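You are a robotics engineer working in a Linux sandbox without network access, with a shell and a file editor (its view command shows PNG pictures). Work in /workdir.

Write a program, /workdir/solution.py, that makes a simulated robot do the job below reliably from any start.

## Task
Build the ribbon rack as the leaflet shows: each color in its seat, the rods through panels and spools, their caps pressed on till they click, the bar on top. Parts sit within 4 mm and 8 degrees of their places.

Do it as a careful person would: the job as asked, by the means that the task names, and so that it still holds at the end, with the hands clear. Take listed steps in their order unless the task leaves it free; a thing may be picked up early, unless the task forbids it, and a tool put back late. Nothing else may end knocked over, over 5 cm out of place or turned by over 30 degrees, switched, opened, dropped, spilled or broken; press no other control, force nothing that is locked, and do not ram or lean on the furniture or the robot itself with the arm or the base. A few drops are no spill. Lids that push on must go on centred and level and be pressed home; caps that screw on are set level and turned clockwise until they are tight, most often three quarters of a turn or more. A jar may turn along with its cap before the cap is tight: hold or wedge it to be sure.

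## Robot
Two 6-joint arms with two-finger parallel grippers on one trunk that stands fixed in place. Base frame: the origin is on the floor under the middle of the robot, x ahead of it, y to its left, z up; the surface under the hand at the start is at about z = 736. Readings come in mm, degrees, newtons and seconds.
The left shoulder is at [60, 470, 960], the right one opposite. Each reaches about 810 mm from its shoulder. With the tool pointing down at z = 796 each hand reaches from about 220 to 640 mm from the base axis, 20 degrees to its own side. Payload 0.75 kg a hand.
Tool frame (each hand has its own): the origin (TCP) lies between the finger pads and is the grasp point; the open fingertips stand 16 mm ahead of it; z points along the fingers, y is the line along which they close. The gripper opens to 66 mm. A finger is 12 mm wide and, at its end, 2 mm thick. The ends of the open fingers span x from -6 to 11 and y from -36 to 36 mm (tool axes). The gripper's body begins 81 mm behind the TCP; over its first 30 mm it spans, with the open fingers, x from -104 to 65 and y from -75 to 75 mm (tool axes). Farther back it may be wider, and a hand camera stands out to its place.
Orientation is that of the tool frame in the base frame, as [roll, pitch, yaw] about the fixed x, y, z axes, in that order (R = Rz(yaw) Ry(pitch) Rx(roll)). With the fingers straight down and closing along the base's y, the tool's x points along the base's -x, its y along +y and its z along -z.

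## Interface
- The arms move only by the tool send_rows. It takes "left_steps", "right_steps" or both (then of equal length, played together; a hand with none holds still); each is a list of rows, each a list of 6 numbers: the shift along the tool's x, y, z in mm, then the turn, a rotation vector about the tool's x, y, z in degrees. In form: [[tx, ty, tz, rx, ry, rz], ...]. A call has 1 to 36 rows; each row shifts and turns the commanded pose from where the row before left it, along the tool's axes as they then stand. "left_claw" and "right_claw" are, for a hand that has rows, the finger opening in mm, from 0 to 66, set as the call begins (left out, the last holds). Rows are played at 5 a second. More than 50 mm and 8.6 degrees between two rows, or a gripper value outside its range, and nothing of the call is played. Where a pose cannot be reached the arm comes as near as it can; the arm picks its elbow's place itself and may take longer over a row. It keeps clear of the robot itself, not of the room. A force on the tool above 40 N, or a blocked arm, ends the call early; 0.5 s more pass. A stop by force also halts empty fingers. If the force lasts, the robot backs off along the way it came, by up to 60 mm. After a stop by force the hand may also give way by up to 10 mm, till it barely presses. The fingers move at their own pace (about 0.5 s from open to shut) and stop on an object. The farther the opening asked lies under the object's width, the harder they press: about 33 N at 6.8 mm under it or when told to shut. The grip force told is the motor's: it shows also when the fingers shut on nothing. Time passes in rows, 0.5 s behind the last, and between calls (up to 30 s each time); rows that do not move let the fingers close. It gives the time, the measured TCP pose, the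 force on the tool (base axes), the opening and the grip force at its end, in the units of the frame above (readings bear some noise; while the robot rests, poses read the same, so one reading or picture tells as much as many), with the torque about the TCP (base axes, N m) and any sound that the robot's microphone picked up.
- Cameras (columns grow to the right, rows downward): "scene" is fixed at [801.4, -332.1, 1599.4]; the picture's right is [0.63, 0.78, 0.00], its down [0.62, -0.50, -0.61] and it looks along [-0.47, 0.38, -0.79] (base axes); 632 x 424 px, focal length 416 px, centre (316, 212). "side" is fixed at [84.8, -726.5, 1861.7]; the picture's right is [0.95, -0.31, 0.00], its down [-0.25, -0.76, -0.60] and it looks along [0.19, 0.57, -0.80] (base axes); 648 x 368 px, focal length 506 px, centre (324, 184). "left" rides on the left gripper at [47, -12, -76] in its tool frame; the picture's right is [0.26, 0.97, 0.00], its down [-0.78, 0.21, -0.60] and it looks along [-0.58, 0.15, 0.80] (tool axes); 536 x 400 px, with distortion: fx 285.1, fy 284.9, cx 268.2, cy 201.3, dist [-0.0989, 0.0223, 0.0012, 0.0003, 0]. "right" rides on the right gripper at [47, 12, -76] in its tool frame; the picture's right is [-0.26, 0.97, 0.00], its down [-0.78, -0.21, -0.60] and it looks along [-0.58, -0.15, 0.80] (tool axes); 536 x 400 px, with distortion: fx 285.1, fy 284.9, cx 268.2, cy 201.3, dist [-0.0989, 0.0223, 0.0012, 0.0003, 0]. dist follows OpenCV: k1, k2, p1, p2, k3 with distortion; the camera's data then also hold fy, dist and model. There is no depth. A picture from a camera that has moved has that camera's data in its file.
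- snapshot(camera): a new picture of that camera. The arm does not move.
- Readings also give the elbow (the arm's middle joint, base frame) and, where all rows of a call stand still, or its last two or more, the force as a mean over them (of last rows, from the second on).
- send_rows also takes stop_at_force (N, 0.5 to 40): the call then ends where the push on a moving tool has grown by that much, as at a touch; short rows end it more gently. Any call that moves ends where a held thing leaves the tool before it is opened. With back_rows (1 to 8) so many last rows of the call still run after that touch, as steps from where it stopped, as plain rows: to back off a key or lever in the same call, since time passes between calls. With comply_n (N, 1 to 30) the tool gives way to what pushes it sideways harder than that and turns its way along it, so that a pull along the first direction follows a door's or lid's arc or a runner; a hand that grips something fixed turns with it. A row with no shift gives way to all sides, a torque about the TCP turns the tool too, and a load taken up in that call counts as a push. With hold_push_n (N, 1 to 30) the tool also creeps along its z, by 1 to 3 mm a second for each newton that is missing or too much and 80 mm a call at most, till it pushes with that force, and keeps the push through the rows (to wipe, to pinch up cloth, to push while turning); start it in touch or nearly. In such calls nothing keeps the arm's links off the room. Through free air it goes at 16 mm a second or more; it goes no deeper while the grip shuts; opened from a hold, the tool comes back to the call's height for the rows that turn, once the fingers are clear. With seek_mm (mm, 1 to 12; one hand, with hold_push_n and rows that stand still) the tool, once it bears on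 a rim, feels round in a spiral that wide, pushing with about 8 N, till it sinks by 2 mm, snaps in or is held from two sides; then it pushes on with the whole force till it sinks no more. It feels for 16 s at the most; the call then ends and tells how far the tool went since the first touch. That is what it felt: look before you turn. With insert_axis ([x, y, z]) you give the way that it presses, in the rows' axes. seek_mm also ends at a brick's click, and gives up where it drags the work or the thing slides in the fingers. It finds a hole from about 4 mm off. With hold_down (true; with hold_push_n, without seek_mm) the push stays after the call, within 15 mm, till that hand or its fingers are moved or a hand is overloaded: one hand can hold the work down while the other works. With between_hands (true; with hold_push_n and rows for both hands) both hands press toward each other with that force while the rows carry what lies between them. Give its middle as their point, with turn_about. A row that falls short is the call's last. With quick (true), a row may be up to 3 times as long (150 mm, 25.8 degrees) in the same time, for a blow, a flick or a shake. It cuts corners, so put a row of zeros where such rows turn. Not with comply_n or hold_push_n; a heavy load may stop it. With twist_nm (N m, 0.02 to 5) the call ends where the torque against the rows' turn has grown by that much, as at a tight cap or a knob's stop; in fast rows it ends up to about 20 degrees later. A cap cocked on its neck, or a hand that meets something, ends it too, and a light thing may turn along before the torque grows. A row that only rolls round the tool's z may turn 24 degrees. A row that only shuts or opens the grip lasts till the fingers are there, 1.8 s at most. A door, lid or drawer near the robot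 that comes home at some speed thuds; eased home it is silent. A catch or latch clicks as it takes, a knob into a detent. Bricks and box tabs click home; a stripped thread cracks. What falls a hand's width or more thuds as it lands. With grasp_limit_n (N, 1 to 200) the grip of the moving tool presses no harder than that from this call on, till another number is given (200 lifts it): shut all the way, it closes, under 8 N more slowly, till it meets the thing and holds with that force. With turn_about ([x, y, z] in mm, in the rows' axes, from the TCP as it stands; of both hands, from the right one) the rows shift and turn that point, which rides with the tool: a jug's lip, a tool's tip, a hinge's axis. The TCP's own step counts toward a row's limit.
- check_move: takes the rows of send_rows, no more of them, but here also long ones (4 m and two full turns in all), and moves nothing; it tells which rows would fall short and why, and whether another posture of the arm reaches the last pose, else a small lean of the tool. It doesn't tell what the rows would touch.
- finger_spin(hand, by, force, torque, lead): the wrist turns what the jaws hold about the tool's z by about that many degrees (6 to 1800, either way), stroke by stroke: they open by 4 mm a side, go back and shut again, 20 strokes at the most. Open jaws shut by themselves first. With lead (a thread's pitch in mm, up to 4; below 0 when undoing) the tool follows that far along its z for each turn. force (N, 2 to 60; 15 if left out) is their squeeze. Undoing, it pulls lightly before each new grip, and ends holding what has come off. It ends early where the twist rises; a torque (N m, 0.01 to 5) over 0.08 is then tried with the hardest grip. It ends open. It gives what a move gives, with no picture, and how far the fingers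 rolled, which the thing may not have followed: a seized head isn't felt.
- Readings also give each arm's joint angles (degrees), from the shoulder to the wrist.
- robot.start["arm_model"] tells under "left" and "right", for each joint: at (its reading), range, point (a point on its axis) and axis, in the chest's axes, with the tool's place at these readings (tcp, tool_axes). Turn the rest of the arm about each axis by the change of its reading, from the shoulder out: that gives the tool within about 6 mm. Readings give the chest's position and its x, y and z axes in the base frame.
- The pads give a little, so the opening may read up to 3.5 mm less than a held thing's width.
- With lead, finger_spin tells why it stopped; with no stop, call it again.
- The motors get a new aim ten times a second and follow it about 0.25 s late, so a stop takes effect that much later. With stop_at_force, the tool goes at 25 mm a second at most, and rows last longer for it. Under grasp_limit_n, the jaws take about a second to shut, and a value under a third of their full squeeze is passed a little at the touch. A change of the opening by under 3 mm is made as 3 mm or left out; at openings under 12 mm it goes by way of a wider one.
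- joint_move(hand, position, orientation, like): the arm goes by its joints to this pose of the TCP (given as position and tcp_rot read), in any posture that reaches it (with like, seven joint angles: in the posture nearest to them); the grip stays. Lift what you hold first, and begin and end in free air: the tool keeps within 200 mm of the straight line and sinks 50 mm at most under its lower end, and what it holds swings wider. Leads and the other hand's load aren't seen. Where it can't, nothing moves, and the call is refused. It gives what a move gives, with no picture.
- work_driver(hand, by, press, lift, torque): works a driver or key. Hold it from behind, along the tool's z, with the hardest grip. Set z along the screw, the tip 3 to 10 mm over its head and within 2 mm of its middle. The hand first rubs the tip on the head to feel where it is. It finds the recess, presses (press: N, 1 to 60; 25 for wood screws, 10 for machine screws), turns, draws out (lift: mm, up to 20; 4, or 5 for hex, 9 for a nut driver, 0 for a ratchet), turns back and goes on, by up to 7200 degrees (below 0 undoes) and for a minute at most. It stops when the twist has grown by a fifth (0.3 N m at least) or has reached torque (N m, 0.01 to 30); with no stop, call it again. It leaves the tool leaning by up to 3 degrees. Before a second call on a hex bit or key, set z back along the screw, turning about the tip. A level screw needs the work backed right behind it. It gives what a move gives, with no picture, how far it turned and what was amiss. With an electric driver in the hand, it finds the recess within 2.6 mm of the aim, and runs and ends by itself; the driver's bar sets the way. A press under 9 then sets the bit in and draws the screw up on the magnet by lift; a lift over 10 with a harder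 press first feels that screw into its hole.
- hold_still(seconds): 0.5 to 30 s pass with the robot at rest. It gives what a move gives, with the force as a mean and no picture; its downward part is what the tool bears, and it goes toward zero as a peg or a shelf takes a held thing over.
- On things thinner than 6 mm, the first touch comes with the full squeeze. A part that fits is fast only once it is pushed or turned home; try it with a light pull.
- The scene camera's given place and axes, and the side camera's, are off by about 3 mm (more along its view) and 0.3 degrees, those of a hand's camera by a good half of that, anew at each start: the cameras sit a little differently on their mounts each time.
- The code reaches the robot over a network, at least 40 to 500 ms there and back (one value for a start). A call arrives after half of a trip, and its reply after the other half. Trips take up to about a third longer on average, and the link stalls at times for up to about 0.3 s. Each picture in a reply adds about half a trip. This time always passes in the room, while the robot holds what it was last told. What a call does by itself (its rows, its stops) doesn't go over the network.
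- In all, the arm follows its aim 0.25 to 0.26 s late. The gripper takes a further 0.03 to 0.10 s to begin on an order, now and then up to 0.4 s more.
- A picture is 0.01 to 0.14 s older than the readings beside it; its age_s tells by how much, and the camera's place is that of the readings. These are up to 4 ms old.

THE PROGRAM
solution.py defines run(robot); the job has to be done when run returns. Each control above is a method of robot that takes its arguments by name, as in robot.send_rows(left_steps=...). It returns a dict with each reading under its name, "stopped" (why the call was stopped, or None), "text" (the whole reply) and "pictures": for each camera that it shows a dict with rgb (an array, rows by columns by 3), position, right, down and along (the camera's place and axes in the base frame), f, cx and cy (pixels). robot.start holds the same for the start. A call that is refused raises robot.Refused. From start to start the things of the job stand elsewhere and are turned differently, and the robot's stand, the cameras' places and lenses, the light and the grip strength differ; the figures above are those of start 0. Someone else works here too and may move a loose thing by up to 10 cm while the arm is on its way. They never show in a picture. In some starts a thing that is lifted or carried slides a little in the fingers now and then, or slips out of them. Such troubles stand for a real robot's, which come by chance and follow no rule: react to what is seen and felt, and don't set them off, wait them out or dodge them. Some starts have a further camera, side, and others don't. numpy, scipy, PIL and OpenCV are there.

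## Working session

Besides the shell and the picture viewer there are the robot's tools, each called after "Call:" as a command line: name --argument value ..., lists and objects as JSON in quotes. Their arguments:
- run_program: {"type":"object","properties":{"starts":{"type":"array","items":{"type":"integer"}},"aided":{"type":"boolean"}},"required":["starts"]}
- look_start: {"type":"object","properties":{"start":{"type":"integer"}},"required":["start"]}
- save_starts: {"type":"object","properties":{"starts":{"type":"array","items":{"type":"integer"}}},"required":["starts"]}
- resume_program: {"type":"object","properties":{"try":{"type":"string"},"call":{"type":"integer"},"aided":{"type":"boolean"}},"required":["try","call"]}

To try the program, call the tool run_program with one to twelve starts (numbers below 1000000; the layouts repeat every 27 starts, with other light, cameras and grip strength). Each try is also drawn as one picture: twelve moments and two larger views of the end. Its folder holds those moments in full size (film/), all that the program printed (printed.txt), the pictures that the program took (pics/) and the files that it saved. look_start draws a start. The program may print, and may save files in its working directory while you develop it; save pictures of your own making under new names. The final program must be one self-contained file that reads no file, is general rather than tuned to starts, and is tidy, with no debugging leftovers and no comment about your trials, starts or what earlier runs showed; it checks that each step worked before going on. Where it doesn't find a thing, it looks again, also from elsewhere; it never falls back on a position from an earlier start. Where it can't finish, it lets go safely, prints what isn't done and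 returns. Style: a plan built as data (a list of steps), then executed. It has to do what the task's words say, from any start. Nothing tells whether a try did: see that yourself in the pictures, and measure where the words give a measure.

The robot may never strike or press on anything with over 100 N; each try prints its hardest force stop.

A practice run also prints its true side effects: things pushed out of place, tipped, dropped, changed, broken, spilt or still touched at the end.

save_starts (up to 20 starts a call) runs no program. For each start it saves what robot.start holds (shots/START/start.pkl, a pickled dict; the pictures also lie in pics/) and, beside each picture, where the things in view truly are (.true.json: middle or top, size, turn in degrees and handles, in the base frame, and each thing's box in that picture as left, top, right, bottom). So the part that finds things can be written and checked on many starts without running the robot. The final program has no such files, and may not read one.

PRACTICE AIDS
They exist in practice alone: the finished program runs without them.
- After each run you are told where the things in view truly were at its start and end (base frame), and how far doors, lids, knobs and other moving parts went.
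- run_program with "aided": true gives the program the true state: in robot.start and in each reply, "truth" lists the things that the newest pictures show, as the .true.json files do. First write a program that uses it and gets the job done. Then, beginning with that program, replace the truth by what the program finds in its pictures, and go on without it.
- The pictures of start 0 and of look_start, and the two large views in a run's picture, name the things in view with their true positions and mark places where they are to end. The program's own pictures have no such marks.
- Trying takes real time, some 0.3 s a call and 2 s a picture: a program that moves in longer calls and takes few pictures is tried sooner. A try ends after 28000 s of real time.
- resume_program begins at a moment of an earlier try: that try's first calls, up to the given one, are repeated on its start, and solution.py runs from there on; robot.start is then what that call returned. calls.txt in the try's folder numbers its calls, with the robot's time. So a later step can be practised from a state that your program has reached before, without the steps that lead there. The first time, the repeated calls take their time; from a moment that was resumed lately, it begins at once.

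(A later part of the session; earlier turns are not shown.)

Call:
run_program --starts '[1,2,8,11,21,24]' --aided true

```text
start 1: the program ran to its end; ended at 909 s after 521 calls; force stops 0; side effects: none; picture: runs/023_start1/film.png
truly, at the start (base frame, mm): oak rack base middle [467.0, 47.0, 766.0], turned -80.0 degrees; red ribbon spool middle [292.0, 117.0, 779.0], turned -161.0 degrees; orange ribbon spool middle [396.0, -223.0, 779.0], turned 177.0 degrees; yellow ribbon spool middle [257.0, 216.0, 779.0], turned -161.0 degrees; green ribbon spool middle [402.0, -119.0, 779.0], turned 177.0 degrees; blue ribbon spool middle [390.0, -326.0, 779.0], turned 177.0 degrees; purple ribbon spool middle [309.0, 68.0, 779.0], turned -161.0 degrees; pink ribbon spool middle [393.0, -275.0, 779.0], turned 177.0 degrees; teal ribbon spool middle [240.0, 265.0, 779.0], turned -161.0 degrees; brown ribbon spool middle [399.0, -171.0, 779.0], turned 177.0 degrees; black ribbon spool middle [275.0, 167.0, 779.0], turned -161.0 degrees; white end panel middle [539.0, -122.0, 802.0], turned -58.0 degrees; white end panel middle [565.0, -164.0, 802.0], turned -58.0 degrees; wooden rod middle [393.0, 336.0, 770.0], turned -158.0 degrees; wooden rod middle [441.0, 355.0, 770.0], turned -158.0 degrees; oak tie bar middle [587.0, 130.0, 759.0], turned -95.0 degrees
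truly, at the end (base frame, mm): oak rack base middle [467.0, 47.0, 766.0], turned -80.0 degrees; red ribbon spool middle [423.0, 93.0, 791.0], turned 10.0 degrees; orange ribbon spool middle [427.0, 67.0, 791.0], turned 10.0 degrees; yellow ribbon spool middle [431.0, 40.0, 791.0], turned 10.0 degrees; green ribbon spool middle [435.0, 15.0, 791.0], turned -170.0 degrees; blue ribbon spool middle [441.0, -10.0, 791.0], turned 10.0 degrees; purple ribbon spool middle [494.0, 106.0, 791.0], turned 10.0 degrees; pink ribbon spool middle [499.0, 80.0, 791.0], turned 10.0 degrees; teal ribbon spool middle [503.0, 53.0, 791.0], turned -170.0 degrees; brown ribbon spool middle [506.0, 27.0, 791.0], turned 10.0 degrees; black ribbon spool middle [511.0, 1.0, 791.0], turned 10.0 degrees; white end panel middle [455.0, 121.0, 802.0], turned 99.0 degrees; white end panel middle [480.0, -27.0, 802.0], turned -80.0 degrees; wooden rod middle [432.0, 46.0, 790.0], turned -170.0 degrees; wooden rod middle [502.0, 58.0, 790.0], turned 9.0 degrees; oak tie bar middle [468.0, 47.0, 839.0], turned -80.0 degrees

start 2: the program ran to its end; ended at 1490 s after 753 calls; force stops 0; side effects: none; picture: runs/023_start2/film.png
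truly, at the start (base frame, mm): oak rack base middle [515.0, -17.0, 764.0], turned -85.0 degrees; red ribbon spool middle [350.0, 103.0, 777.0], turned -170.0 degrees; orange ribbon spool middle [386.0, -244.0, 777.0], turned 172.0 degrees; yellow ribbon spool middle [332.0, 206.0, 777.0], turned -170.0 degrees; green ribbon spool middle [400.0, -141.0, 777.0], turned 172.0 degrees; blue ribbon spool middle [372.0, -347.0, 777.0], turned 172.0 degrees; purple ribbon spool middle [359.0, 52.0, 777.0], turned -170.0 degrees; pink ribbon spool middle [379.0, -296.0, 777.0], turned 172.0 degrees; teal ribbon spool middle [323.0, 257.0, 777.0], turned -170.0 degrees; brown ribbon spool middle [393.0, -193.0, 777.0], turned 172.0 degrees; black ribbon spool middle [341.0, 155.0, 777.0], turned -170.0 degrees; white end panel middle [534.0, -181.0, 801.0], turned -92.0 degrees; white end panel middle [532.0, -231.0, 801.0], turned -92.0 degrees; wooden rod middle [502.0, 255.0, 768.0], turned -170.0 degrees; wooden rod middle [554.0, 264.0, 768.0], turned -170.0 degrees; oak tie bar middle [640.0, -64.0, 757.0], turned -102.0 degrees
truly, at the end (base frame, mm): oak rack base middle [497.0, -74.0, 764.0], turned -84.0 degrees; red ribbon spool middle [456.0, -18.0, 799.0], turned -77.0 degrees; orange ribbon spool middle [457.0, -39.0, 807.0], turned -24.0 degrees; yellow ribbon spool middle [458.0, -59.0, 815.0], turned -44.0 degrees; green ribbon spool middle [460.0, -80.0, 823.0], turned -123.0 degrees; blue ribbon spool middle [461.0, -101.0, 830.0], turned -140.0 degrees; purple ribbon spool middle [524.0, -18.0, 792.0], turned 1.0 degrees; pink ribbon spool middle [524.0, -44.0, 794.0], turned 0.0 degrees; teal ribbon spool middle [522.0, -71.0, 795.0], turned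 1.0 degrees; brown ribbon spool middle [522.0, -96.0, 797.0], turned -3.0 degrees; black ribbon spool middle [519.0, -121.0, 798.0], turned -143.0 degrees; white end panel middle [489.0, 7.0, 805.0], turned -84.0 degrees; white end panel middle [496.0, -131.0, 830.0], turned -90.0 degrees; wooden rod middle [458.0, -57.0, 817.0], turned -116.0 degrees; wooden rod middle [521.0, -61.0, 796.0], turned -173.0 degrees; oak tie bar middle [640.0, -64.0, 757.0], turned -102.0 degrees
Trouble with the second cap: the second cap is not where it was
Trouble with the second cap: something holds the right hand up
Trouble with the second cap: a move was cut short: stopped in row 12 (right hand): the held thing left the tool; the commanded pose is now the measured one
Trouble with the second cap: cannot find the second cap
Trouble with the second cap: cannot find the second cap
Trouble with the second cap: cannot find the second cap
Trouble with the second cap: cannot find the second cap
Trouble with the second cap: cannot find the second cap
step 16 <run_path>.Trouble: the second cap is not in its place after 8 attempts

start 8: the program ran to its end; ended at 1156 s after 662 calls; force stops 0; side effects: none; picture: runs/023_start8/film.png
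truly, at the start (base frame, mm): oak rack base middle [428.0, 153.0, 753.0], turned -81.0 degrees; red ribbon spool middle [284.0, 170.0, 766.0], turned -180.0 degrees; orange ribbon spool middle [308.0, -207.0, 766.0], turned -171.0 degrees; yellow ribbon spool middle [283.0, 274.0, 766.0], turned -180.0 degrees; green ribbon spool middle [291.0, -104.0, 766.0], turned -171.0 degrees; blue ribbon spool middle [325.0, -309.0, 766.0], turned -171.0 degrees; purple ribbon spool middle [284.0, 118.0, 766.0], turned -180.0 degrees; pink ribbon spool middle [317.0, -258.0, 766.0], turned -171.0 degrees; teal ribbon spool middle [283.0, 326.0, 766.0], turned -180.0 degrees; brown ribbon spool middle [300.0, -155.0, 766.0], turned -171.0 degrees; black ribbon spool middle [283.0, 222.0, 766.0], turned -180.0 degrees; white end panel middle [452.0, -77.0, 789.0], turned -80.0 degrees; white end panel middle [461.0, -127.0, 789.0], turned -80.0 degrees; wooden rod middle [517.0, 337.0, 757.0], turned -174.0 degrees; wooden rod middle [568.0, 342.0, 757.0], turned -174.0 degrees; oak tie bar middle [590.0, -48.0, 746.0], turned 97.0 degrees
truly, at the end (base frame, mm): oak rack base middle [428.0, 153.0, 753.0], turned -81.0 degrees; red ribbon spool middle [384.0, 198.0, 778.0], turned -171.0 degrees; orange ribbon spool middle [389.0, 173.0, 778.0], turned 9.0 degrees; yellow ribbon spool middle [391.0, 148.0, 778.0], turned -171.0 degrees; green ribbon spool middle [397.0, 121.0, 778.0], turned -171.0 degrees; blue ribbon spool middle [400.0, 96.0, 778.0], turned 10.0 degrees; purple ribbon spool middle [455.0, 211.0, 778.0], turned -171.0 degrees; pink ribbon spool middle [458.0, 184.0, 778.0], turned -171.0 degrees; teal ribbon spool middle [464.0, 158.0, 778.0],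 turned 9.0 degrees; brown ribbon spool middle [467.0, 132.0, 778.0], turned 9.0 degrees; black ribbon spool middle [472.0, 108.0, 778.0], turned -171.0 degrees; white end panel middle [416.0, 227.0, 789.0], turned -81.0 degrees; white end panel middle [441.0, 78.0, 789.0], turned -81.0 degrees; wooden rod middle [393.0, 151.0, 777.0], turned -171.0 degrees; wooden rod middle [464.0, 163.0, 777.0], turned -171.0 degrees; oak tie bar middle [429.0, 152.0, 826.0], turned 99.0 degrees
Trouble with the bar: a move was cut short: stopped in row 6 (left hand): the held thing left the tool; the commanded pose is now the measured one

start 11: the program ran to its end; ended at 953 s after 533 calls; force stops 0; side effects: none; picture: runs/023_start11/film.png
truly, at the start (base frame, mm): oak rack base middle [506.0, 61.0, 764.0], turned -83.0 degrees; red ribbon spool middle [340.0, 262.0, 777.0], turned -160.0 degrees; orange ribbon spool middle [366.0, -141.0, 777.0], turned -177.0 degrees; yellow ribbon spool middle [305.0, 360.0, 777.0], turned -160.0 degrees; green ribbon spool middle [360.0, -37.0, 777.0], turned -177.0 degrees; blue ribbon spool middle [371.0, -245.0, 777.0], turned -177.0 degrees; purple ribbon spool middle [358.0, 213.0, 777.0], turned -160.0 degrees; pink ribbon spool middle [368.0, -193.0, 777.0], turned -177.0 degrees; teal ribbon spool middle [287.0, 409.0, 777.0], turned -160.0 degrees; brown ribbon spool middle [363.0, -89.0, 777.0], turned -177.0 degrees; black ribbon spool middle [323.0, 311.0, 777.0], turned -160.0 degrees; white end panel middle [497.0, -121.0, 800.0], turned -65.0 degrees; white end panel middle [518.0, -167.0, 800.0], turned -65.0 degrees; wooden rod middle [509.0, 300.0, 768.0], turned -153.0 degrees;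 wooden rod middle [555.0, 323.0, 768.0], turned -153.0 degrees; oak tie bar middle [651.0, 129.0, 757.0], turned -70.0 degrees
truly, at the end (base frame, mm): oak rack base middle [506.0, 61.0, 764.0], turned -83.0 degrees; red ribbon spool middle [465.0, 109.0, 789.0], turned 7.0 degrees; orange ribbon spool middle [466.0, 83.0, 789.0], turned -173.0 degrees; yellow ribbon spool middle [471.0, 57.0, 789.0], turned 7.0 degrees; green ribbon spool middle [474.0, 31.0, 789.0], turned 7.0 degrees; blue ribbon spool middle [476.0, 5.0, 790.0], turned 7.0 degrees; purple ribbon spool middle [536.0, 117.0, 789.0], turned 7.0 degrees; pink ribbon spool middle [538.0, 91.0, 789.0], turned 7.0 degrees; teal ribbon spool middle [542.0, 65.0, 790.0], turned 7.0 degrees; brown ribbon spool middle [544.0, 39.0, 789.0], turned -174.0 degrees; black ribbon spool middle [547.0, 13.0, 789.0], turned 7.0 degrees; white end panel middle [498.0, 136.0, 800.0], turned -83.0 degrees; white end panel middle [515.0, -14.0, 800.0], turned -84.0 degrees; wooden rod middle [470.0, 63.0, 788.0], turned -174.0 degrees; wooden rod middle [541.0, 68.0, 788.0], turned -174.0 degrees; oak tie bar middle [506.0, 61.0, 837.0], turned -83.0 degrees

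start 21: the program ran to its end; ended at 1312 s after 728 calls; force stops 0; side effects: none; picture: runs/023_start21/film.png
truly, at the start (base frame, mm): oak rack base middle [509.0, 64.0, 759.0], turned -81.0 degrees; red ribbon spool middle [293.0, 72.0, 772.0], turned -171.0 degrees; orange ribbon spool middle [413.0, -178.0, 772.0], turned -173.0 degrees; yellow ribbon spool middle [277.0, 175.0, 772.0], turned -171.0 degrees; green ribbon spool middle [400.0, -74.0, 772.0], turned -173.0 degrees; blue ribbon spool middle [426.0, -281.0, 772.0], turned -173.0 degrees; purple ribbon spool middle [301.0, 21.0, 772.0], turned -171.0 degrees; pink ribbon spool middle [420.0, -229.0, 772.0], turned -173.0 degrees; teal ribbon spool middle [269.0, 226.0, 772.0], turned -171.0 degrees; brown ribbon spool middle [406.0, -126.0, 772.0], turned -173.0 degrees; black ribbon spool middle [285.0, 123.0, 772.0], turned -171.0 degrees; white end panel middle [538.0, -107.0, 795.0], turned -60.0 degrees; white end panel middle [564.0, -151.0, 795.0], turned -60.0 degrees; wooden rod middle [501.0, 366.0, 763.0], turned -175.0 degrees; wooden rod middle [553.0, 371.0, 763.0], turned -175.0 degrees; oak tie bar middle [386.0, 274.0, 752.0], turned -117.0 degrees
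truly, at the end (base frame, mm): oak rack base middle [472.0, -24.0, 759.0], turned -64.0 degrees; purple ribbon spool middle [464.0, -324.0, 841.0], turned 160.0 degrees; pink ribbon spool middle [471.0, -303.0, 841.0], turned -20.0 degrees; teal ribbon spool middle [478.0, -282.0, 841.0], turned 160.0 degrees; brown ribbon spool middle [486.0, -262.0, 841.0], turned 160.0 degrees; black ribbon spool middle [493.0, -241.0, 841.0], turned -19.0 degrees; white end panel middle [464.0, -355.0, 809.0], turned 77.0 degrees; white end panel middle [510.0, -230.0, 809.0], turned 76.0 degrees; wooden rod middle [475.0, -297.0, 773.0], turned 160.0 degrees; wooden rod middle [477.0, -287.0, 844.0], turned 160.0 degrees; oak tie bar middle [386.0, 274.0, 752.0], turned -117.0 degrees; teal rod cap middle [510.0, -197.0, 844.0], turned 160.0 degrees; teal rod cap middle [507.0, -208.0, 773.0], turned 160.0 degrees; blue sequin tin middle [418.0, -463.0, 763.0], turned -82.0 degrees; truck stamp middle [454.0, -505.0, 756.0], turned 10.0 degrees; pink tape pack middle [539.0, -436.0, 763.0], turned -80.0 degrees
Trouble with the second cap: the second cap is not where it was
Trouble with the second cap: something holds the right hand up
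Trouble with the second cap: something holds the right hand up
Trouble with the second cap: the base is not where it was
Trouble with the second cap: cannot find the base
Trouble with the second cap: cannot find the base
Trouble with the second cap: cannot find the base
step 16 <run_path>.Trouble: the second cap is not in its place after 8 attempts

start 24: the program ran to its end; ended at 745 s after 436 calls; force stops 0; side effects: none; picture: runs/023_start24/film.png
truly, at the start (base frame, mm): oak rack base middle [487.0, 132.0, 751.0], turned -93.0 degrees; red ribbon spool middle [275.0, 236.0, 764.0], turned -179.0 degrees; orange ribbon spool middle [377.0, -48.0, 764.0], turned -166.0 degrees; yellow ribbon spool middle [273.0, 340.0, 764.0], turned -179.0 degrees; green ribbon spool middle [353.0, 53.0, 764.0], turned -166.0 degrees; blue ribbon spool middle [402.0, -149.0, 764.0], turned -166.0 degrees; purple ribbon spool middle [276.0, 184.0, 764.0], turned -179.0 degrees; pink ribbon spool middle [390.0, -99.0, 764.0], turned -166.0 degrees; teal ribbon spool middle [272.0, 392.0, 764.0], turned -179.0 degrees; brown ribbon spool middle [365.0, 2.0, 764.0], turned -166.0 degrees; black ribbon spool middle [274.0, 288.0, 764.0], turned -179.0 degrees; white end panel middle [493.0, -46.0, 788.0], turned -60.0 degrees; white end panel middle [518.0, -89.0, 788.0], turned -60.0 degrees; wooden rod middle [564.0, 407.0, 755.0], turned -154.0 degrees; wooden rod middle [610.0, 430.0, 755.0], turned -154.0 degrees; oak tie bar middle [371.0, 385.0, 744.0], turned 86.0 degrees
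truly, at the end (base frame, mm): oak rack base middle [487.0, 132.0, 751.0], turned -93.0 degrees; red ribbon spool middle [275.0, 236.0, 764.0], turned -179.0 degrees; orange ribbon spool middle [377.0, -48.0, 764.0], turned -166.0 degrees; yellow ribbon spool middle [273.0, 340.0, 764.0], turned -179.0 degrees; green ribbon spool middle [353.0, 53.0, 764.0], turned -166.0 degrees; blue ribbon spool middle [402.0, -149.0, 764.0], turned -166.0 degrees; purple ribbon spool middle [276.0, 184.0, 764.0], turned -179.0 degrees; pink ribbon spool middle [390.0, -99.0, 764.0], turned -166.0 degrees; teal ribbon spool middle [272.0, 392.0, 764.0], turned -179.0 degrees; brown ribbon spool middle [365.0, 2.0, 764.0], turned -166.0 degrees; black ribbon spool middle [274.0, 288.0, 764.0], turned -179.0 degrees; white end panel middle [493.0, -46.0, 788.0], turned -60.0 degrees; white end panel middle [518.0, -89.0, 788.0], turned -60.0 degrees; wooden rod middle [564.0, 407.0, 755.0], turned -154.0 degrees; wooden rod middle [610.0, 430.0, 755.0], turned -154.0 degrees; oak tie bar middle [371.0, 385.0, 744.0], turned 86.0 degrees
Trouble with the base: cannot find the first tray
Trouble with the base: cannot find the first tray
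Trouble with the base: cannot find the first tray
Trouble with the base: cannot find the first tray
Trouble with the base: cannot find the first tray
Trouble with the base: cannot find the first tray
Trouble with the base: cannot find the first tray
Trouble with the base: cannot find the first tray
step 0 <run_path>.Trouble: the base is not in its place after 8 attempts
```

```bash
cd /workdir/runs; awk '/STEP 16/{f=1} f' 023_start2/log.txt | grep -v " SQ " | cut -c1-210 | head -100
```

```text
[409] STEP 16 press_on ['second cap'] real 1041 t 698.00
[409] choice 1.47 right base [ 89.5 -36.   41.4] lean 30.00
[410]   mv l [ 301.2  440.8 1061.6] dq [-20.67 -67.88  45.35 -36.87  36.38  82.4 ] short [-0.17 -0.32  0.71  0.37 -0.53 -0.1 ] F [4.7, -0.8, 2.3] w 66.00
[411]   mv r [ 496.1 -355.   830.7] dq [-21.06 -14.02  28.45  -1.94   2.13 -17.64] short [-0.1  -0.08  0.12  0.34 -0.04 -0.44] F [0.6, 0.4, 2.4] w 66.00
[412]    pursue stand [0.81] 0.96 [ 1.16 -0.17 -1.4   0.08 -0.26 -0.02]
[412]    pursue second cap [0.84] 1.00 [-0.    0.01 -0.02 -0.    0.    0.  ]
[413]   mv r [ 497.2 -334.6  795.2] dq [ 2.85  4.58  0.2   2.79 -5.35 -1.77] short [ 0.07 -0.1   0.22  0.4  -0.31 -0.07] F [-7.4, -1.4, 3.0] w 30.90
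[414]    pursue stand [0.78] 0.79 [ 0.11 -0.39 -0.15  0.1  -0.01  0.09]
[415]   mv r [ 497.9 -324.7  780.8] dq [ 1.27  2.1  -0.07  1.74 -2.33 -1.01] short [ 0.04  0.06  0.08  0.04 -0.19 -0.21] F [-5.7, -1.1, 3.4] w 30.90
[415]   align [0.27 0.1  0.75] [-0.27 -0.1  -0.75]
[416] grasp second cap 20.70 33.20
[417]   mv r [ 498.1 -324.5  825. ] dq [-0.   -5.71 -0.43 -3.32  4.7   5.15] short [-0.04  0.03 -0.18 -0.22  0.25 -0.05] F [0.6, 0.7, -3.6] w 20.70
[418]    pursue second cap [0.68] 0.91 [ 0.25  0.04 -0.    0.   -0.05  0.57]
[418]    pursue stand [0.8] 0.69 [ 0.04  0.2   0.04  0.06  0.02 -0.13]
[418] in hand [ 0.24  0.04 -0.01 -0.   -0.05  0.57]
[419]   mv l [477.3 104.6 847.1] dq [ 23.43  60.66 -31.77  40.57 -37.8  -83.57] short [-0.07 -0.07 -0.11  0.08  0.09 -0.17] F [0.3, 0.0, 2.9] w 66.00
[420]    pursue base [0.65] 0.93 [-2.37  0.57  0.29  0.18  0.06  0.08]
[420]    pursue second cap [0.46 0.4 ] 0.79 [ 0.01 -0.15 -0.03  0.    0.23  0.04]
[420]    pursue second rod [0.98] 0.48 [-0.01  0.04 -0.03 -0.   -0.   -0.01]
[421]   mv l [475.4  82.  814.9] dq [ 2.11  5.08 -2.36  1.72 -3.42 -0.93] short [-0.03  0.28 -0.39 -0.28  0.16  0.17] F [-7.0, 5.2, 1.4] w 39.90
[422]    pursue base [0.69] 0.71 [ 0.71 -0.59 -0.34 -0.05 -0.05 -0.14]
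[422]    pursue second cap [ 0.05 -0.13] 0.25 [0. 0. 0. 0. 0. 0.]
[423]   mv l [475.7  72.  800.1] dq [ 0.99  2.94 -2.25  0.3  -0.81  0.19] short [-0.03  0.22 -0.18  0.02  0.15 -0.01] F [-7.2, 5.3, 2.8] w 39.90
[423]   align [0.62 0.12 0.97] [-0.62 -0.12 -0.97]
[424] grasp second rod 20.40 32.80
[425]   mv r [ 485.7 -157.9  814.7] dq [ 21.73   3.66  -3.62   3.53 -17.93   5.12] short [-0.27  0.15 -0.4  -0.55  0.41  0.62] F [0.6, -0.1, 2.4] w 20.70
[426]    pursue second cap [0.66] 0.89 [-0.24  0.02 -0.02  0.   -0.21  0.36]
[426]    pursue base [0.73] 0.46 [-0.62 -1.1   0.64 -0.1   0.37  0.77]
[427]   mv r [ 487.2 -141.   802.1] dq [ 1.87  3.06 -3.04  0.41 -0.5   1.26] short [ 0.19  0.05 -0.16  0.51 -0.   -0.54] F [-5.8, -3.9, 2.2] w 20.70
[428]    pursue second cap [0.52] 0.89 [-0.01 -0.    0.    0.   -0.12  0.1 ]
[428]    pursue base [0.74] 0.44 [-0.13  0.01 -0.3  -0.06  0.   -0.01]
[429]   mv r [ 486.7 -133.3  802.5] dq [ 0.8   0.38 -0.72  0.32 -0.24  0.38] short [ 0.13 -0.06 -0.11 -0.59  0.06  0.78] F [-5.6, -3.8, 1.9] w 20.70
[429]   align [0.45 0.24 0.43] [ 0.45  0.24 -0.43]
[430]   mv r [ 486.3 -124.4  802.6] dq [ 1.19  0.56 -1.34 -1.5  -0.03  2.65] short [ 0.16 -0.04 -0.01 -0.21 -0.04  0.35] F [-6.0, -5.1, 1.1] w 20.70
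[431]    pursue second cap [0.41 0.27] 0.89 [ 0.02 -0.1   0.02  0.   -0.27  0.13]
[431]    pursue base [0.72] 0.44 [-0.37 -0.19 -0.15  0.03  0.01 -0.01]
[431]  stage 4 [ 5.25  0.65 -0.34] [ 0.   -0.18  0.07]
[432] squeeze (0 4) left [-95.47 -31.09  51.15] [ 0.04  0.02 -0.03 -0.    0.1  -0.  ] [-1.3, 5.6, 1.2] 20.40
[432] squeeze (0 4) right [ 97.17 -38.11  53.59] [ 0.14 -0.03 -0.12  0.06  0.24 -0.09] [-5.8, -10.2, 2.5] 20.70
[433] squeeze (4 8) left [-96.14 -30.72  51.32] [ 0.14  0.01  0.01 -0.01 -0.07 -0.1 ] [-5.1, 12.5, 0.3] 20.40
[433] squeeze (4 8) right [ 95.9  -37.69  55.01] [ 0.13 -0.05  0.2  -0.06 -0.12  0.21] [-2.0, -10.8, 0.3] 20.70
[434] squeeze (8 12) left [-95.45 -30.8   52.49] [ 0.14  0.06  0.09 -0.21 -0.2   0.  ] [-2.6, 13.0, 1.3] 20.40
[434] squeeze (8 12) right [ 96.69 -38.76  53.51] [ 0.13 -0.04 -0.17 -0.25  0.14  0.11] [1.9, -11.1, -0.7] 20.70
[435] squeeze (12 16) left [-95.62 -31.3   50.99] [ 0.11 -0.01 -0.09 -0.3   0.02  0.2 ] [-8.0, 20.0, 4.0] 20.40
[435] squeeze (12 16) right [ 95.68 -38.97  53.9 ] [ 0.03 -0.07  0.01 -0.06 -0.02 -0.09] [-0.7, -16.1, -0.1] 20.70
[436] REPLY None {'heard': 'snap'} ['heard: snap']
[436] squeeze (16 20) left [-93.61 -30.69  52.45] [-0.05 -0.04  0.29 -0.13  0.07 -0.1 ] [-8.9, 23.8, 0.8] 20.40
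[436] squeeze (16 20) right [ 94.38 -39.84  54.52] [-0.08 -0.02  0.02 -0.25 -0.17 -0.29] [4.0, -16.7, -4.7] 20.70
[437] squeeze 0 left [-91.78 -30.67  53.53] [-0.16 -0.14  0.64 -0.22 -0.07 -0.1 ] [-0.3, -0.6, 0.3] 20.40
[437] squeeze 0 right [ 93.94 -39.19  54.75] [ 0.   -0.18  0.36 -0.36 -0.54 -0.39] [-6.7, -2.6, 3.5] 20.70
[439]   mv l [483.8 105.2 851.1] dq [-3.46 -7.94  4.67 -1.74  4.43 -0.02] short [ 0.13 -0.09  0.14 -0.03 -0.07  0.08] F [8.4, -5.0, -3.9] w 31.50
[442]   mv r [ 477.8 -150.7  853.6] dq [-2.89 -9.25  5.53 -2.73  4.31  1.22] short [ 0.14  0.03  0.04 -0.33 -0.    0.32] F [6.2, 3.7, -3.7] w 31.50
[444]    pursue base [0.56] 0.97 [ 0.19  1.09 -0.24  0.11  0.13 -0.68]
[444]    pursue second cap [0.19 0.04] 1.00 [-0.37  0.01  0.51 -0.    0.05 -0.1 ]
[444] TROUBLE the second cap is not where it was
[446]   mv l [485.1 140.5 897.9] dq [-3.69 -6.9   2.16 -2.03  5.75  0.67] short [ 0.02 -0.1  -0.18 -0.12  0.03 -0.03] F [6.6, -4.2, -2.9] w 66.00
[449]   mv r [ 469.3 -182.5  902.8] dq [-3.16 -8.55  3.2  -3.08  5.86  1.82] short [ 0.05 -0.07 -0.1  -0.48  0.16  0.72] F [6.5, 3.9, -2.5] w 65.70
[451]   mv l [ 280.3  199.7 1060.2] dq [ 18.54 -31.01   7.49 -28.77  36.63 141.7 ] short [ 0.13  0.11 -0.11 -0.09  0.23  0.3 ] F [4.3, -2.9, 0.9] w 66.00
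[452]   mv r [ 279.5 -200.2 1061.9] dq [ 19.24 -19.88  -9.36 -26.14  51.13 159.38] short [ 0.03  0.22  0.15  0.06 -0.16 -0.22] F [1.6, 1.7, -3.1] w 65.70
[456] search second cap 0 [0.69 0.02 0.01 0.01 0.01 0.01] scene camera
[456] choice 1.25 right base [ 89.5 -36.   41.4] lean 30.00
[457]   mv l [ 299.1  439.8 1060. ] dq [-37.57 -22.49  22.2  -10.81  -4.32 -57.84] short [-0.11  0.2  -0.07  0.03 -0.29 -0.14] F [4.3, -1.5, 3.6] w 66.00
[458]   mv r [ 495.8 -150.8  851.4] dq [ -19.26   39.85  -15.78   23.03  -30.79 -147.58] short [-0.01  0.02 -0.43 -0.05  0.4   0.02] F [0.1, 0.2, 3.0] w 65.70
[459]    pursue base [0.56] 0.93 [-1.03  0.04 -1.34  0.01  0.09 -0.17]
[459]    pursue second cap [0.26 0.09] 1.00 [ 0.18 -0.03  0.21 -0.    0.67  0.13]
[460]   mv r [ 490.6 -130.   819.9] dq [ 1.97  3.54  0.93  3.39 -5.44 -1.59] short [ 0.03  0.    0.04 -0.13 -0.12  0.31] F [-7.1, -4.6, 1.6] w 30.60
[461]    pursue base [0.56] 0.64 [ 1.17 -0.23  0.52  0.14  0.09  0.08]
[462]   mv r [ 487.7 -119.9  803.9] dq [ 0.74  1.83  0.14  1.67 -2.17 -1.2 ] short [-0.06 -0.05  0.07 -0.13 -0.16  0.  ] F [-6.1, -4.1, 2.4] w 30.60
[462]   align [0.71 0.77 0.5 ] [-0.71  0.77  0.5 ]
[463] grasp second cap 20.70 32.90
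[464] TROUBLE something holds the right hand up
[466]   mv l [ 301.4  440.7 1118.5] dq [  0.02   1.13 -12.45  -0.    11.32   0.  ] short [ 0.26 -0.58  0.21  0.04 -0.09  0.1 ] F [-3.9, 0.1, -4.1] w 66.00
[467] choice 0.63 right base [ 89.5 -36.   41.4] lean 30.00
[468]   mv l [478.3 103.7 850.7] dq [ 23.5   58.83 -19.27  40.29 -49.42 -83.51] short [-0.16  0.26 -0.01  0.09  0.2  -0.01] F [-0.2, -0.4, 2.2] w 66.00
[469]    pursue base [0.15 0.42] 0.98 [22.05 -8.24  0.68  0.14  0.13  1.02]
[469]    pursue second cap [0.] 0.00 [0. 0. 0. 0. 0. 0.]
[469]    pursue second rod [0.18 0.22] 0.47 [-0.23  2.62  1.01 -0.   -0.41 -0.94]
[470]   mv l [472.3  60.2 815.4] dq [ 4.61  6.85 -5.21  1.25 -3.83  2.48] short [ 0.18  0.13  0.03  0.26 -0.17 -0.02] F [-6.7, 4.6, 1.9] w 39.90
[471]    pursue base [0.56] 0.73 [ 0.77 -0.12 -0.3  -0.02 -0.06 -0.26]
[471]    pursue second cap [0.] 0.00 [0. 0. 0. 0. 0. 0.]
[472]   mv l [472.   48.5 800.1] dq [ 0.82  3.06 -2.36  1.33 -0.29 -1.53] short [ 0.04 -0.05  0.07 -0.07  0.23  0.07] F [-6.4, 3.9, 1.5] w 39.90
[472]   align [0.25 1.3  0.06] [-0.25  1.3  -0.06]
[473]   mv l [471.6  48.8 800. ] dq [ 0.05 -0.04  0.07 -0.07  0.23  0.09] short [ 0.1  -0.1   0.17 -0.08 -0.1  -0.11] F [-6.8, 5.2, 1.9] w 39.90
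[473]   align [0.07 0.87 0.17] [ 0.07  0.87 -0.17]
[474] grasp second rod 20.40 33.00
[475] REPLY stopped in row 12 (right hand): the held thing left the tool; the commanded pose is now the measured one {} ['stopped in row 12 (right hand): the held thing left the tool; the commanded pose is now 
[475] TROUBLE a move was cut short: stopped in row 12 (right hand): the held thing left the tool; the commanded pose is now the measured one
[479]   mv r [ 475.8 -218.7  863.3] dq [-3.41 -8.83  3.69 -4.15  5.56  2.56] short [ 0.17 -0.03 -0.26 -0.15 -0.07  0.36] F [5.5, 2.8, -2.9] w 11.10
[481]   mv l [ 274.8  196.9 1063.9] dq [  9.2  -38.97  13.23 -31.35  40.8  140.88] short [-0.82  0.29  0.36 -0.25 -0.53  0.68] F [5.5, -3.2, 0.8] w 65.40
[483]   mv r [ 280.  -199.6 1061.1] dq [ 23.92 -22.84 -13.1  -30.18  53.07 170.86] short [-0.13 -0.04  0.31  0.24 -0.23  0.06] F [0.2, 0.6, -3.5] w 65.70
[487] search second cap 0 [0.01 0.01 0.01 0.01 0.01 0.01] scene camera
[488]   mv l [ 278.9  276.7 1059.9] dq [ -4.78  -5.5    7.29 -10.92   5.34 -63.52] short [-0.72 -0.12  0.2   0.12 -0.04  0.38] F [4.6, -5.0, 1.4] w 65.40
[489]   mv r [ 280.  -279.9 1060.8] dq [ -4.13  -6.17   7.46 -10.37   5.81 -64.4 ] short [ 0.1   0.02  0.12 -0.11  0.09 -0.1 ] F [4.6, 4.4, 1.7] w 65.70
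[493] search second cap 1 [0.01 0.01 0.   0.   0.   0.  ] side camera
[494]   mv l [ 279.   359.4 1060.6] dq [-18.8   -9.55   9.83   4.64  -1.29  22.7 ] short [-0.1  -0.04  0.14 -0.26 -0.29  0.9 ] F [4.7, -2.2, 2.3] w 65.40
[495]   mv r [ 279.9 -359.1 1060.3] dq [-17.83  -9.07   9.48   4.42  -1.28  22.17] short [-0.26 -0.16  0.2   0.07 -0.17 -0.13] F [3.9, 1.9, 1.5] w 65.70
[499] search second cap 2 [0.01 0.01 0.01 0.01 0.01 0.01] side camera
[500]   mv l [ 301.8  449.1 1058.5] dq [-21.27  -6.05   4.88  -1.03  -6.92  29.29] short [-0.16 -0.76  0.39 -0.12 -0.21  0.39] F [4.7, -0.8, 3.0] w 65.40
[501]   mv r [ 299.3 -449.7 1059.8] dq [-21.58  -6.02   4.57  -0.7   -6.38  27.64] short [-0.12  0.19 -0.2   0.07  0.16 -0.36] F [3.6, 0.2, 1.6] w 65.70
[505] search second cap 3 [0.01 0.01 0.01 0.   0.   0.  ] scene camera
```

```bash
cd /workdir/dev; cat zm.py lk.py; ls ../runs/023_start2/looks | awk '$0>"0440"' | head -5; export OMP_NUM_THREADS=1; python zm.py 023_start2 second_cap 444 459 431 461;  awk '/STEP 16/{f=1} f' ../runs/023_start21/log.txt | grep -v " SQ \|  mv " | cut -c1-170 | head -90
```

```text
"""zm.py run thing n1 n2... : zoomed crop round a thing; top row raw, bottom row overlay of prior (p) or refit"""
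from lk import *
r,name=sys.argv[1],sys.argv[2].replace('_',' ');A=sys.argv[3:];top=[];bot=[];N=numbers(r)
for a in A:
    n=min(N,key=lambda k:abs(k-int(a.rstrip('p'))));c,S,w,tr=load(r,n)
    if a[-1]!='p':
        try: relook(c,S,w)
        except Trouble as e: print(e)
    lo,hi=S._window(w,[name]);m=(lo+hi)/2;h=max(hi-lo)*float(os.environ.get("ZM",.5))+12;k=380/(2*h)
    if 'PT' in os.environ: m=S.picture.project(apply(w.pose(name,S.frame),[eval(os.environ['PT'])]))[0];h=float(os.environ.get('H',25));k=190/h
    M=np.array([[k,0,190-k*m[0]],[0,k,190-k*m[1]]]);im=cv2.warpAffine((255*(S.picture.rgb/255.)**.65).astype(np.uint8),M,(380,380),flags=cv2.INTER_CUBIC)
    cv2.putText(im,'%d %s'%(n,c),(5,20),0,.6,(255,255,0),2);top.append(im.copy())
    o,_,_=S._outline(w,w.things())
    for p,b in zip(o.pixels@M[:,:2].T+M[:,2],o.bold): cv2.circle(im,tuple(int(x) for x in p.round()),1,(255,0,255) if b else (255,255,0),-1)
    bot.append(im)
montage(top+bot,'a',len(A))
"""lk.py run n1 n2 ... : overlay after refit (suffix p = prior)"""
from lib import *
import zlib,os
def rundir(r): return glob.glob(f'/workdir/runs/{r}*')[0]
def load(r,n):
    c,d,wv,tr=pickle.loads(zlib.decompress(open(rundir(r)+'/looks/%04d.pkl'%n,'rb').read()))
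    d['rgb']=cv2.imdecode(d['rgb'],1);w=World();vars(w).update(wv)
    if 'printer' not in w.slot: w.slot['printer']=np.arange(6)+len(w.covariance);w.covariance=np.pad(w.covariance,(0,6))
    return c,Sight(c,Picture(d)),w,tr
def numbers(r): return sorted(int(f[:4]) for f in os.listdir(rundir(r)+'/looks'))
def relook(c,S,w,focus='base'):
    b=Builder.__new__(Builder);b.world=w;b.snapshot=lambda c:S;b.look(c,focus);return b
if __name__=='__main__':
    r=sys.argv[1];N=numbers(r);ims=[];A=sys.argv[2:];sc=2 if len(A)==1 else 1.5 if len(A)<=2 else 1 if len(A)<=6 else .8
    for a in A:
        n=min(N,key=lambda k:abs(k-int(a.rstrip('pr'))));c,S,w,tr=load(r,n)
        if a[-1] not in 'pr': relook(c,S,w)
        im=draw(S,w,s=sc,names=[c] if a[-1]=='r' else None);cv2.putText(im,str(n),(5,20),0,.6,(255,255,0),2);ims.append(im)
    montage(ims,'a',min(len(A),3 if len(A)<=6 else 4))
0444.pkl
0453.pkl
0454.pkl
0455.pkl
0456.pkl
   pursue first cap [0.7] 0.911504424778761 [-0.33  0.01 -0.19 -0.   -0.53  0.86]
   pursue base [0.82] 0.2734867360398652 [ 0.53 -1.41 -0.16 -0.03  0.04  0.49]
   pursue base [0.6] 0.7683052090975788 [-0.06  0.13 -0.32  0.05  0.13  0.51]
   pursue base [0.74] 0.9948671497584541 [ 1.23  0.48 -1.9   0.07 -0.14 -0.12]
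   pursue base [0.6] 0.7683052090975788 [-0.06  0.13 -0.32  0.05  0.13  0.51]
[461] STEP 16 press_on ['second cap'] real 1207 t 802.80
[461] choice 8.45 right stand [134.4 -29.   18.1] lean 2.00
[464]    pursue stand [0.92] 0.84 [ 0.5   0.2  -0.32  0.05 -0.05  0.01]
[464]    pursue second cap [0.75] 1.00 [-0.01  0.    0.03 -0.   -0.01 -0.  ]
[466]    pursue stand [0.89] 0.64 [-0.29 -0.28  0.08 -0.04  0.02  0.04]
[467]   align [0.85 1.51 0.15] [-0.85  1.51  0.15]
[468]   align [0.31 0.63 0.14] [ 0.31 -0.63  0.14]
[469] grasp second cap 20.70 33.00
[471]    pursue second cap [0.86] 0.88 [ 1.08  0.03  0.13 -0.   -1.13  0.86]
[471]    pursue stand [0.89] 0.55 [ 0.51  1.59 -0.23  0.2   0.13  0.62]
[471] in hand [ 1.07  0.03  0.12 -0.   -1.13  0.86]
[473]    pursue second cap [0.75] 0.87 [ 0.22 -0.2   0.4  -0.   -0.27  0.55]
[473]    pursue stand [0.96] 0.64 [0.39 0.16 0.45 0.04 0.08 0.06]
[475]    pursue second cap [0.82] 0.87 [ 0.04  0.    0.02 -0.   -0.    0.11]
[475]    pursue stand [0.92] 0.60 [-0.45 -0.37 -0.24 -0.    0.    0.04]
[476]   align [0.75 0.32 0.39] [ 0.75 -0.32 -0.39]
[478]    pursue second cap [0.83] 0.87 [-0.04 -0.    0.02 -0.   -0.03 -0.06]
[478]    pursue stand [0.88] 0.50 [-0.09 -0.06  0.08 -0.01  0.05 -0.01]
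[478]  stage -0.50 [0.36 0.03 0.74] [-0.07  0.07 -0.06]
[482]    pursue stand [0.89] 0.96 [ 0.68 -0.61  0.12 -0.04  0.    0.05]
[482]    pursue second cap [0.9] 1.00 [-0.35  1.18  0.27 -0.01 -0.18 -0.  ]
[482] seated second cap [-0.35  1.12  0.37] 0.18 (0.90 1.00) (0.99 1.00)
[482] choice 2.93 right base [ 89.5 -36.   41.4] lean 30.00
[484]    pursue stand [0.85] 1.00 [-0.08 -0.3  -1.03 -0.02 -0.1   0.01]
[484]    pursue second cap [0.7] 1.00 [-0.02  0.07 -0.08 -0.   -0.02 -0.07]
[486]    pursue stand [0.78] 0.80 [-0.32  0.33  0.49  0.09  0.01  0.04]
[487]   align [0.23 4.05 2.02] [-0.23 -4.05 -2.02]
[488]   align [0.24 1.39 1.29] [-0.24  1.39  1.29]
[489]   align [0.32 1.31 0.5 ] [-0.32 -1.31 -0.5 ]
[490] grasp second cap 20.60 33.20
[492]    pursue second cap [0.72] 0.89 [ 0.05 -0.01 -0.56  0.   -0.27  0.29]
[492]    pursue stand [0.83] 0.66 [-0.04  0.54 -0.75  0.01 -0.06  0.11]
[492] in hand [ 0.06 -0.01 -0.55  0.   -0.27  0.29]
[494]    pursue base [0.63] 0.94 [-1.26 -0.49 -0.85 -0.05 -0.07 -0.25]
[494]    pursue second cap [0.61] 0.85 [-0.05  0.   -0.08  0.    0.09 -0.03]
[494]    pursue second rod [0.98] 0.46 [-0.05  0.05 -0.   -0.    0.   -0.02]
[496]    pursue base [0.68] 0.73 [ 0.76 -0.36 -0.25 -0.06 -0.02 -0.08]
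[496]    pursue second cap [0.] 0.00 [0. 0. 0. 0. 0. 0.]
[497]   align [0.05 0.46 0.23] [ 0.05 -0.46 -0.23]
[498] grasp second rod 20.40 33.10
[500]    pursue second cap [0.66] 0.89 [-0.99  0.2   0.77 -0.   -0.1  -0.02]
[500]    pursue base [0.66] 0.44 [-0.22 -1.17  0.23 -0.06  0.17  0.42]
[502]    pursue second cap [0.49 0.3 ] 0.88 [-0.15  0.02 -0.06 -0.   -0.18  0.  ]
[502]    pursue base [0.77] 0.43 [ 0.13 -0.06 -0.13 -0.04 -0.05 -0.  ]
[503]   align [0.34 0.21 0.39] [ 0.34  0.21 -0.39]
[505]    pursue second cap [0.38 0.25] 0.89 [ 0.06 -0.11  0.03  0.   -0.11 -0.07]
[505]    pursue base [0.72] 0.41 [ 0.11 -0.24 -0.19 -0.05 -0.02  0.03]
[505]  stage 4 [10.18  5.1  -0.26] [ 0.09 -0.39 -0.77]
[505] CAUGHT second cap 10.18
[508]    pursue second cap [0.5  0.32] 0.89 [ 0.05  0.02  0.03 -0.   -0.02 -0.02]
[508]    pursue base [0.7] 0.43 [ 0.13  0.13 -0.07 -0.01  0.01 -0.04]
[509]   align [0.24 0.27 0.05] [-0.24 -0.27 -0.05]
[511]    pursue second cap [0.27 0.07] 0.89 [-0.08 -0.02  0.13  0.   -0.08  0.08]
[511]    pursue base [0.75] 0.43 [-0.22 -0.28 -0.01  0.07 -0.01  0.01]
[511]  stage 4 [5.16 0.64 0.12] [-0.01 -0.18  0.07]
[512] squeeze (0 4) left [-94.02 -32.28  50.59] [ 0.02  0.02 -0.01  0.11  0.09  0.  ] [-4.9, 7.5, 1.6] 20.20
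[512] squeeze (0 4) right [ 98.76 -37.62  53.77] [ 0.21 -0.01  0.08  0.31 -0.16 -0.55] [-6.8, -12.4, 2.6] 20.60
[513] squeeze (4 8) left [-93.89 -32.12  50.78] [ 0.07  0.    0.01 -0.09  0.02  0.2 ] [-0.8, 8.0, 0.7] 20.20
[513] squeeze (4 8) right [ 98.7  -37.33  53.27] [ 0.23 -0.07  0.04  0.12  0.01  0.45] [5.7, -6.1, 1.0] 20.60
[514] squeeze (8 12) left [-93.69 -32.15  50.98] [ 0.07  0.01  0.01 -0.19  0.02  0.2 ] [-2.3, 14.2, -0.2] 20.20
[514] squeeze (8 12) right [ 98.88 -37.56  52.77] [ 0.23 -0.09 -0.02  0.11  0.04 -0.35] [6.4, -11.3, -3.6] 20.60
[515] REPLY None {'heard': 'snap'} ['heard: snap']
[515] squeeze (12 16) left [-93.35 -32.52  51.18] [ 0.03  0.03 -0.01 -0.29 -0.01  0.2 ] [-4.0, 15.4, -0.3] 20.20
[515] squeeze (12 16) right [ 97.64 -38.28  53.36] [ 0.15 -0.05 -0.05 -0.18  0.01 -0.05] [6.9, -13.0, -3.9] 20.60
[516] squeeze 0 left [-93.37 -31.63  51.67] [ 0.14  0.05 -0.02 -0.61  0.04  0.7 ] [6.1, -2.3, -4.9] 20.40
[516] squeeze 0 right [ 97.3  -38.53  53.25] [ 0.16 -0.1   0.01 -0.37 -0.1  -0.05] [-0.8, -0.2, 2.7] 20.60
[523]    pursue base [0.57] 0.97 [-0.06  0.96 -0.08 -0.04  0.03 -0.55]
[523]    pursue second cap [0.18 0.12] 1.00 [-0.21 -0.02  0.3  -0.    0.07  0.01]
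[523] TROUBLE the second cap is not where it was
[535] search second cap 0 [0.57 0.03 0.02 0.02 0.02 0.01] side camera
[535] choice 1.18 right base [ 89.5 -36.   41.4] lean 30.00
[538]    pursue base [0.54] 0.96 [ 0.52 -0.15 -0.71 -0.08 -0.17  0.06]
[538]    pursue second cap [0.32 0.16] 1.00 [ 0.28 -0.03  0.28 -0.    0.59 -0.48]
[540]    pursue base [0.5] 0.67 [-0.11 -0.53  0.21  0.    0.12  0.24]
[541]   align [0.32 1.12 0.61] [ 0.32 -1.12 -0.61]
[542]   align [0.24 1.56 0.21] [-0.24 -1.56  0.21]
[543]   align [1.25 0.3  0.42] [ 1.25 -0.3   0.42]
[544] grasp second cap 20.70 33.30
[545] TROUBLE something holds the right hand up
[548] choice 0.56 right base [ 89.5 -36.   41.4] lean 30.00
[550]    pursue base [0.19 0.38] 0.98 [18.25 -8.34 -0.54  0.24  0.27  0.53]
[550]    pursue second cap [0.] 0.00 [0. 0. 0. 0. 0. 0.]
[550]    pursue second rod [0.19 0.67] 0.34 [ 2.51  2.32  2.67  0.    2.05 -1.35]
[552]    pursue base [0.57] 0.72 [ 1.14 -0.46 -0.2  -0.01  0.04 -0.15]
[552]    pursue second cap [0.] 0.00 [0. 0. 0. 0. 0. 0.]
[553]   align [0.09 1.01 0.9 ] [ 0.09  1.01 -0.9 ]
[554]   align [0.19 1.12 0.12] [-0.19  1.12  0.12]
[555] grasp second rod 20.40 33.10
[556] TROUBLE something holds the right hand up
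[559] choice 0.59 right base [ 89.5 -36.   41.4] lean 30.00
```

View /workdir/v/a.png

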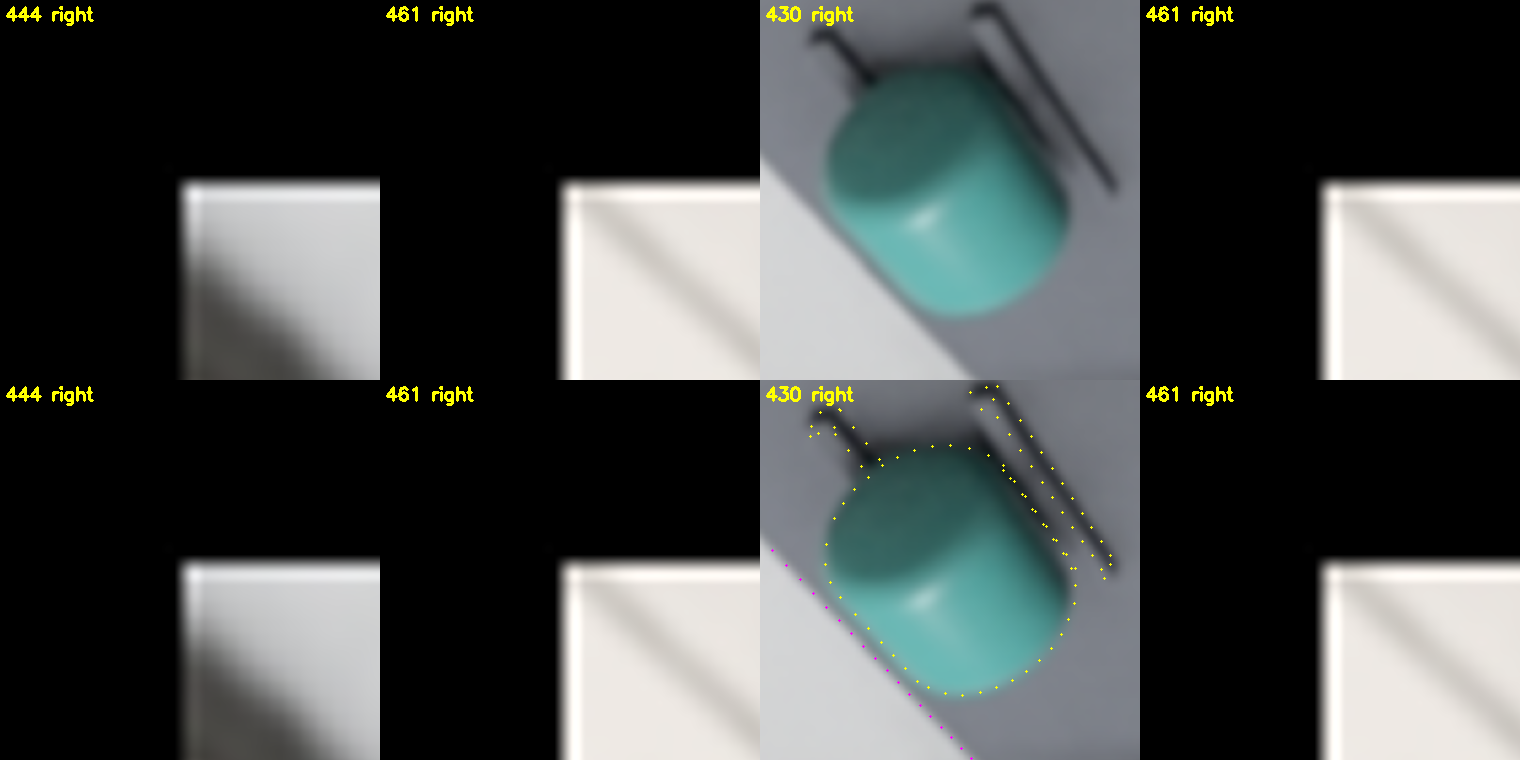

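```bash
cd /workdir/dev; sed -i "s|return glob.glob(f'/workdir/runs/{r}\*')\[0\]|return sorted(glob.glob(f'/workdir/runs/{r}*'))[0]|" lk.py; export OMP_NUM_THREADS=1; python zm.py 023_start2 second_cap 444 459 431 461
```

```text
   pursue base [0.56] 0.9686707444427868 [ 0.19  1.09 -0.24  0.11  0.13 -0.68]
   pursue base [0.56] 0.9312083024462565 [-1.03  0.04 -1.34  0.01  0.09 -0.17]
   pursue second cap [0.41 0.27] 0.8879310344827587 [ 0.02 -0.1   0.02  0.   -0.27  0.13]
   pursue base [0.72] 0.4380916319575918 [-0.37 -0.19 -0.15  0.03  0.01 -0.01]
   pursue base [0.56] 0.6412242824485649 [ 1.17 -0.23  0.52  0.14  0.09  0.08]
```

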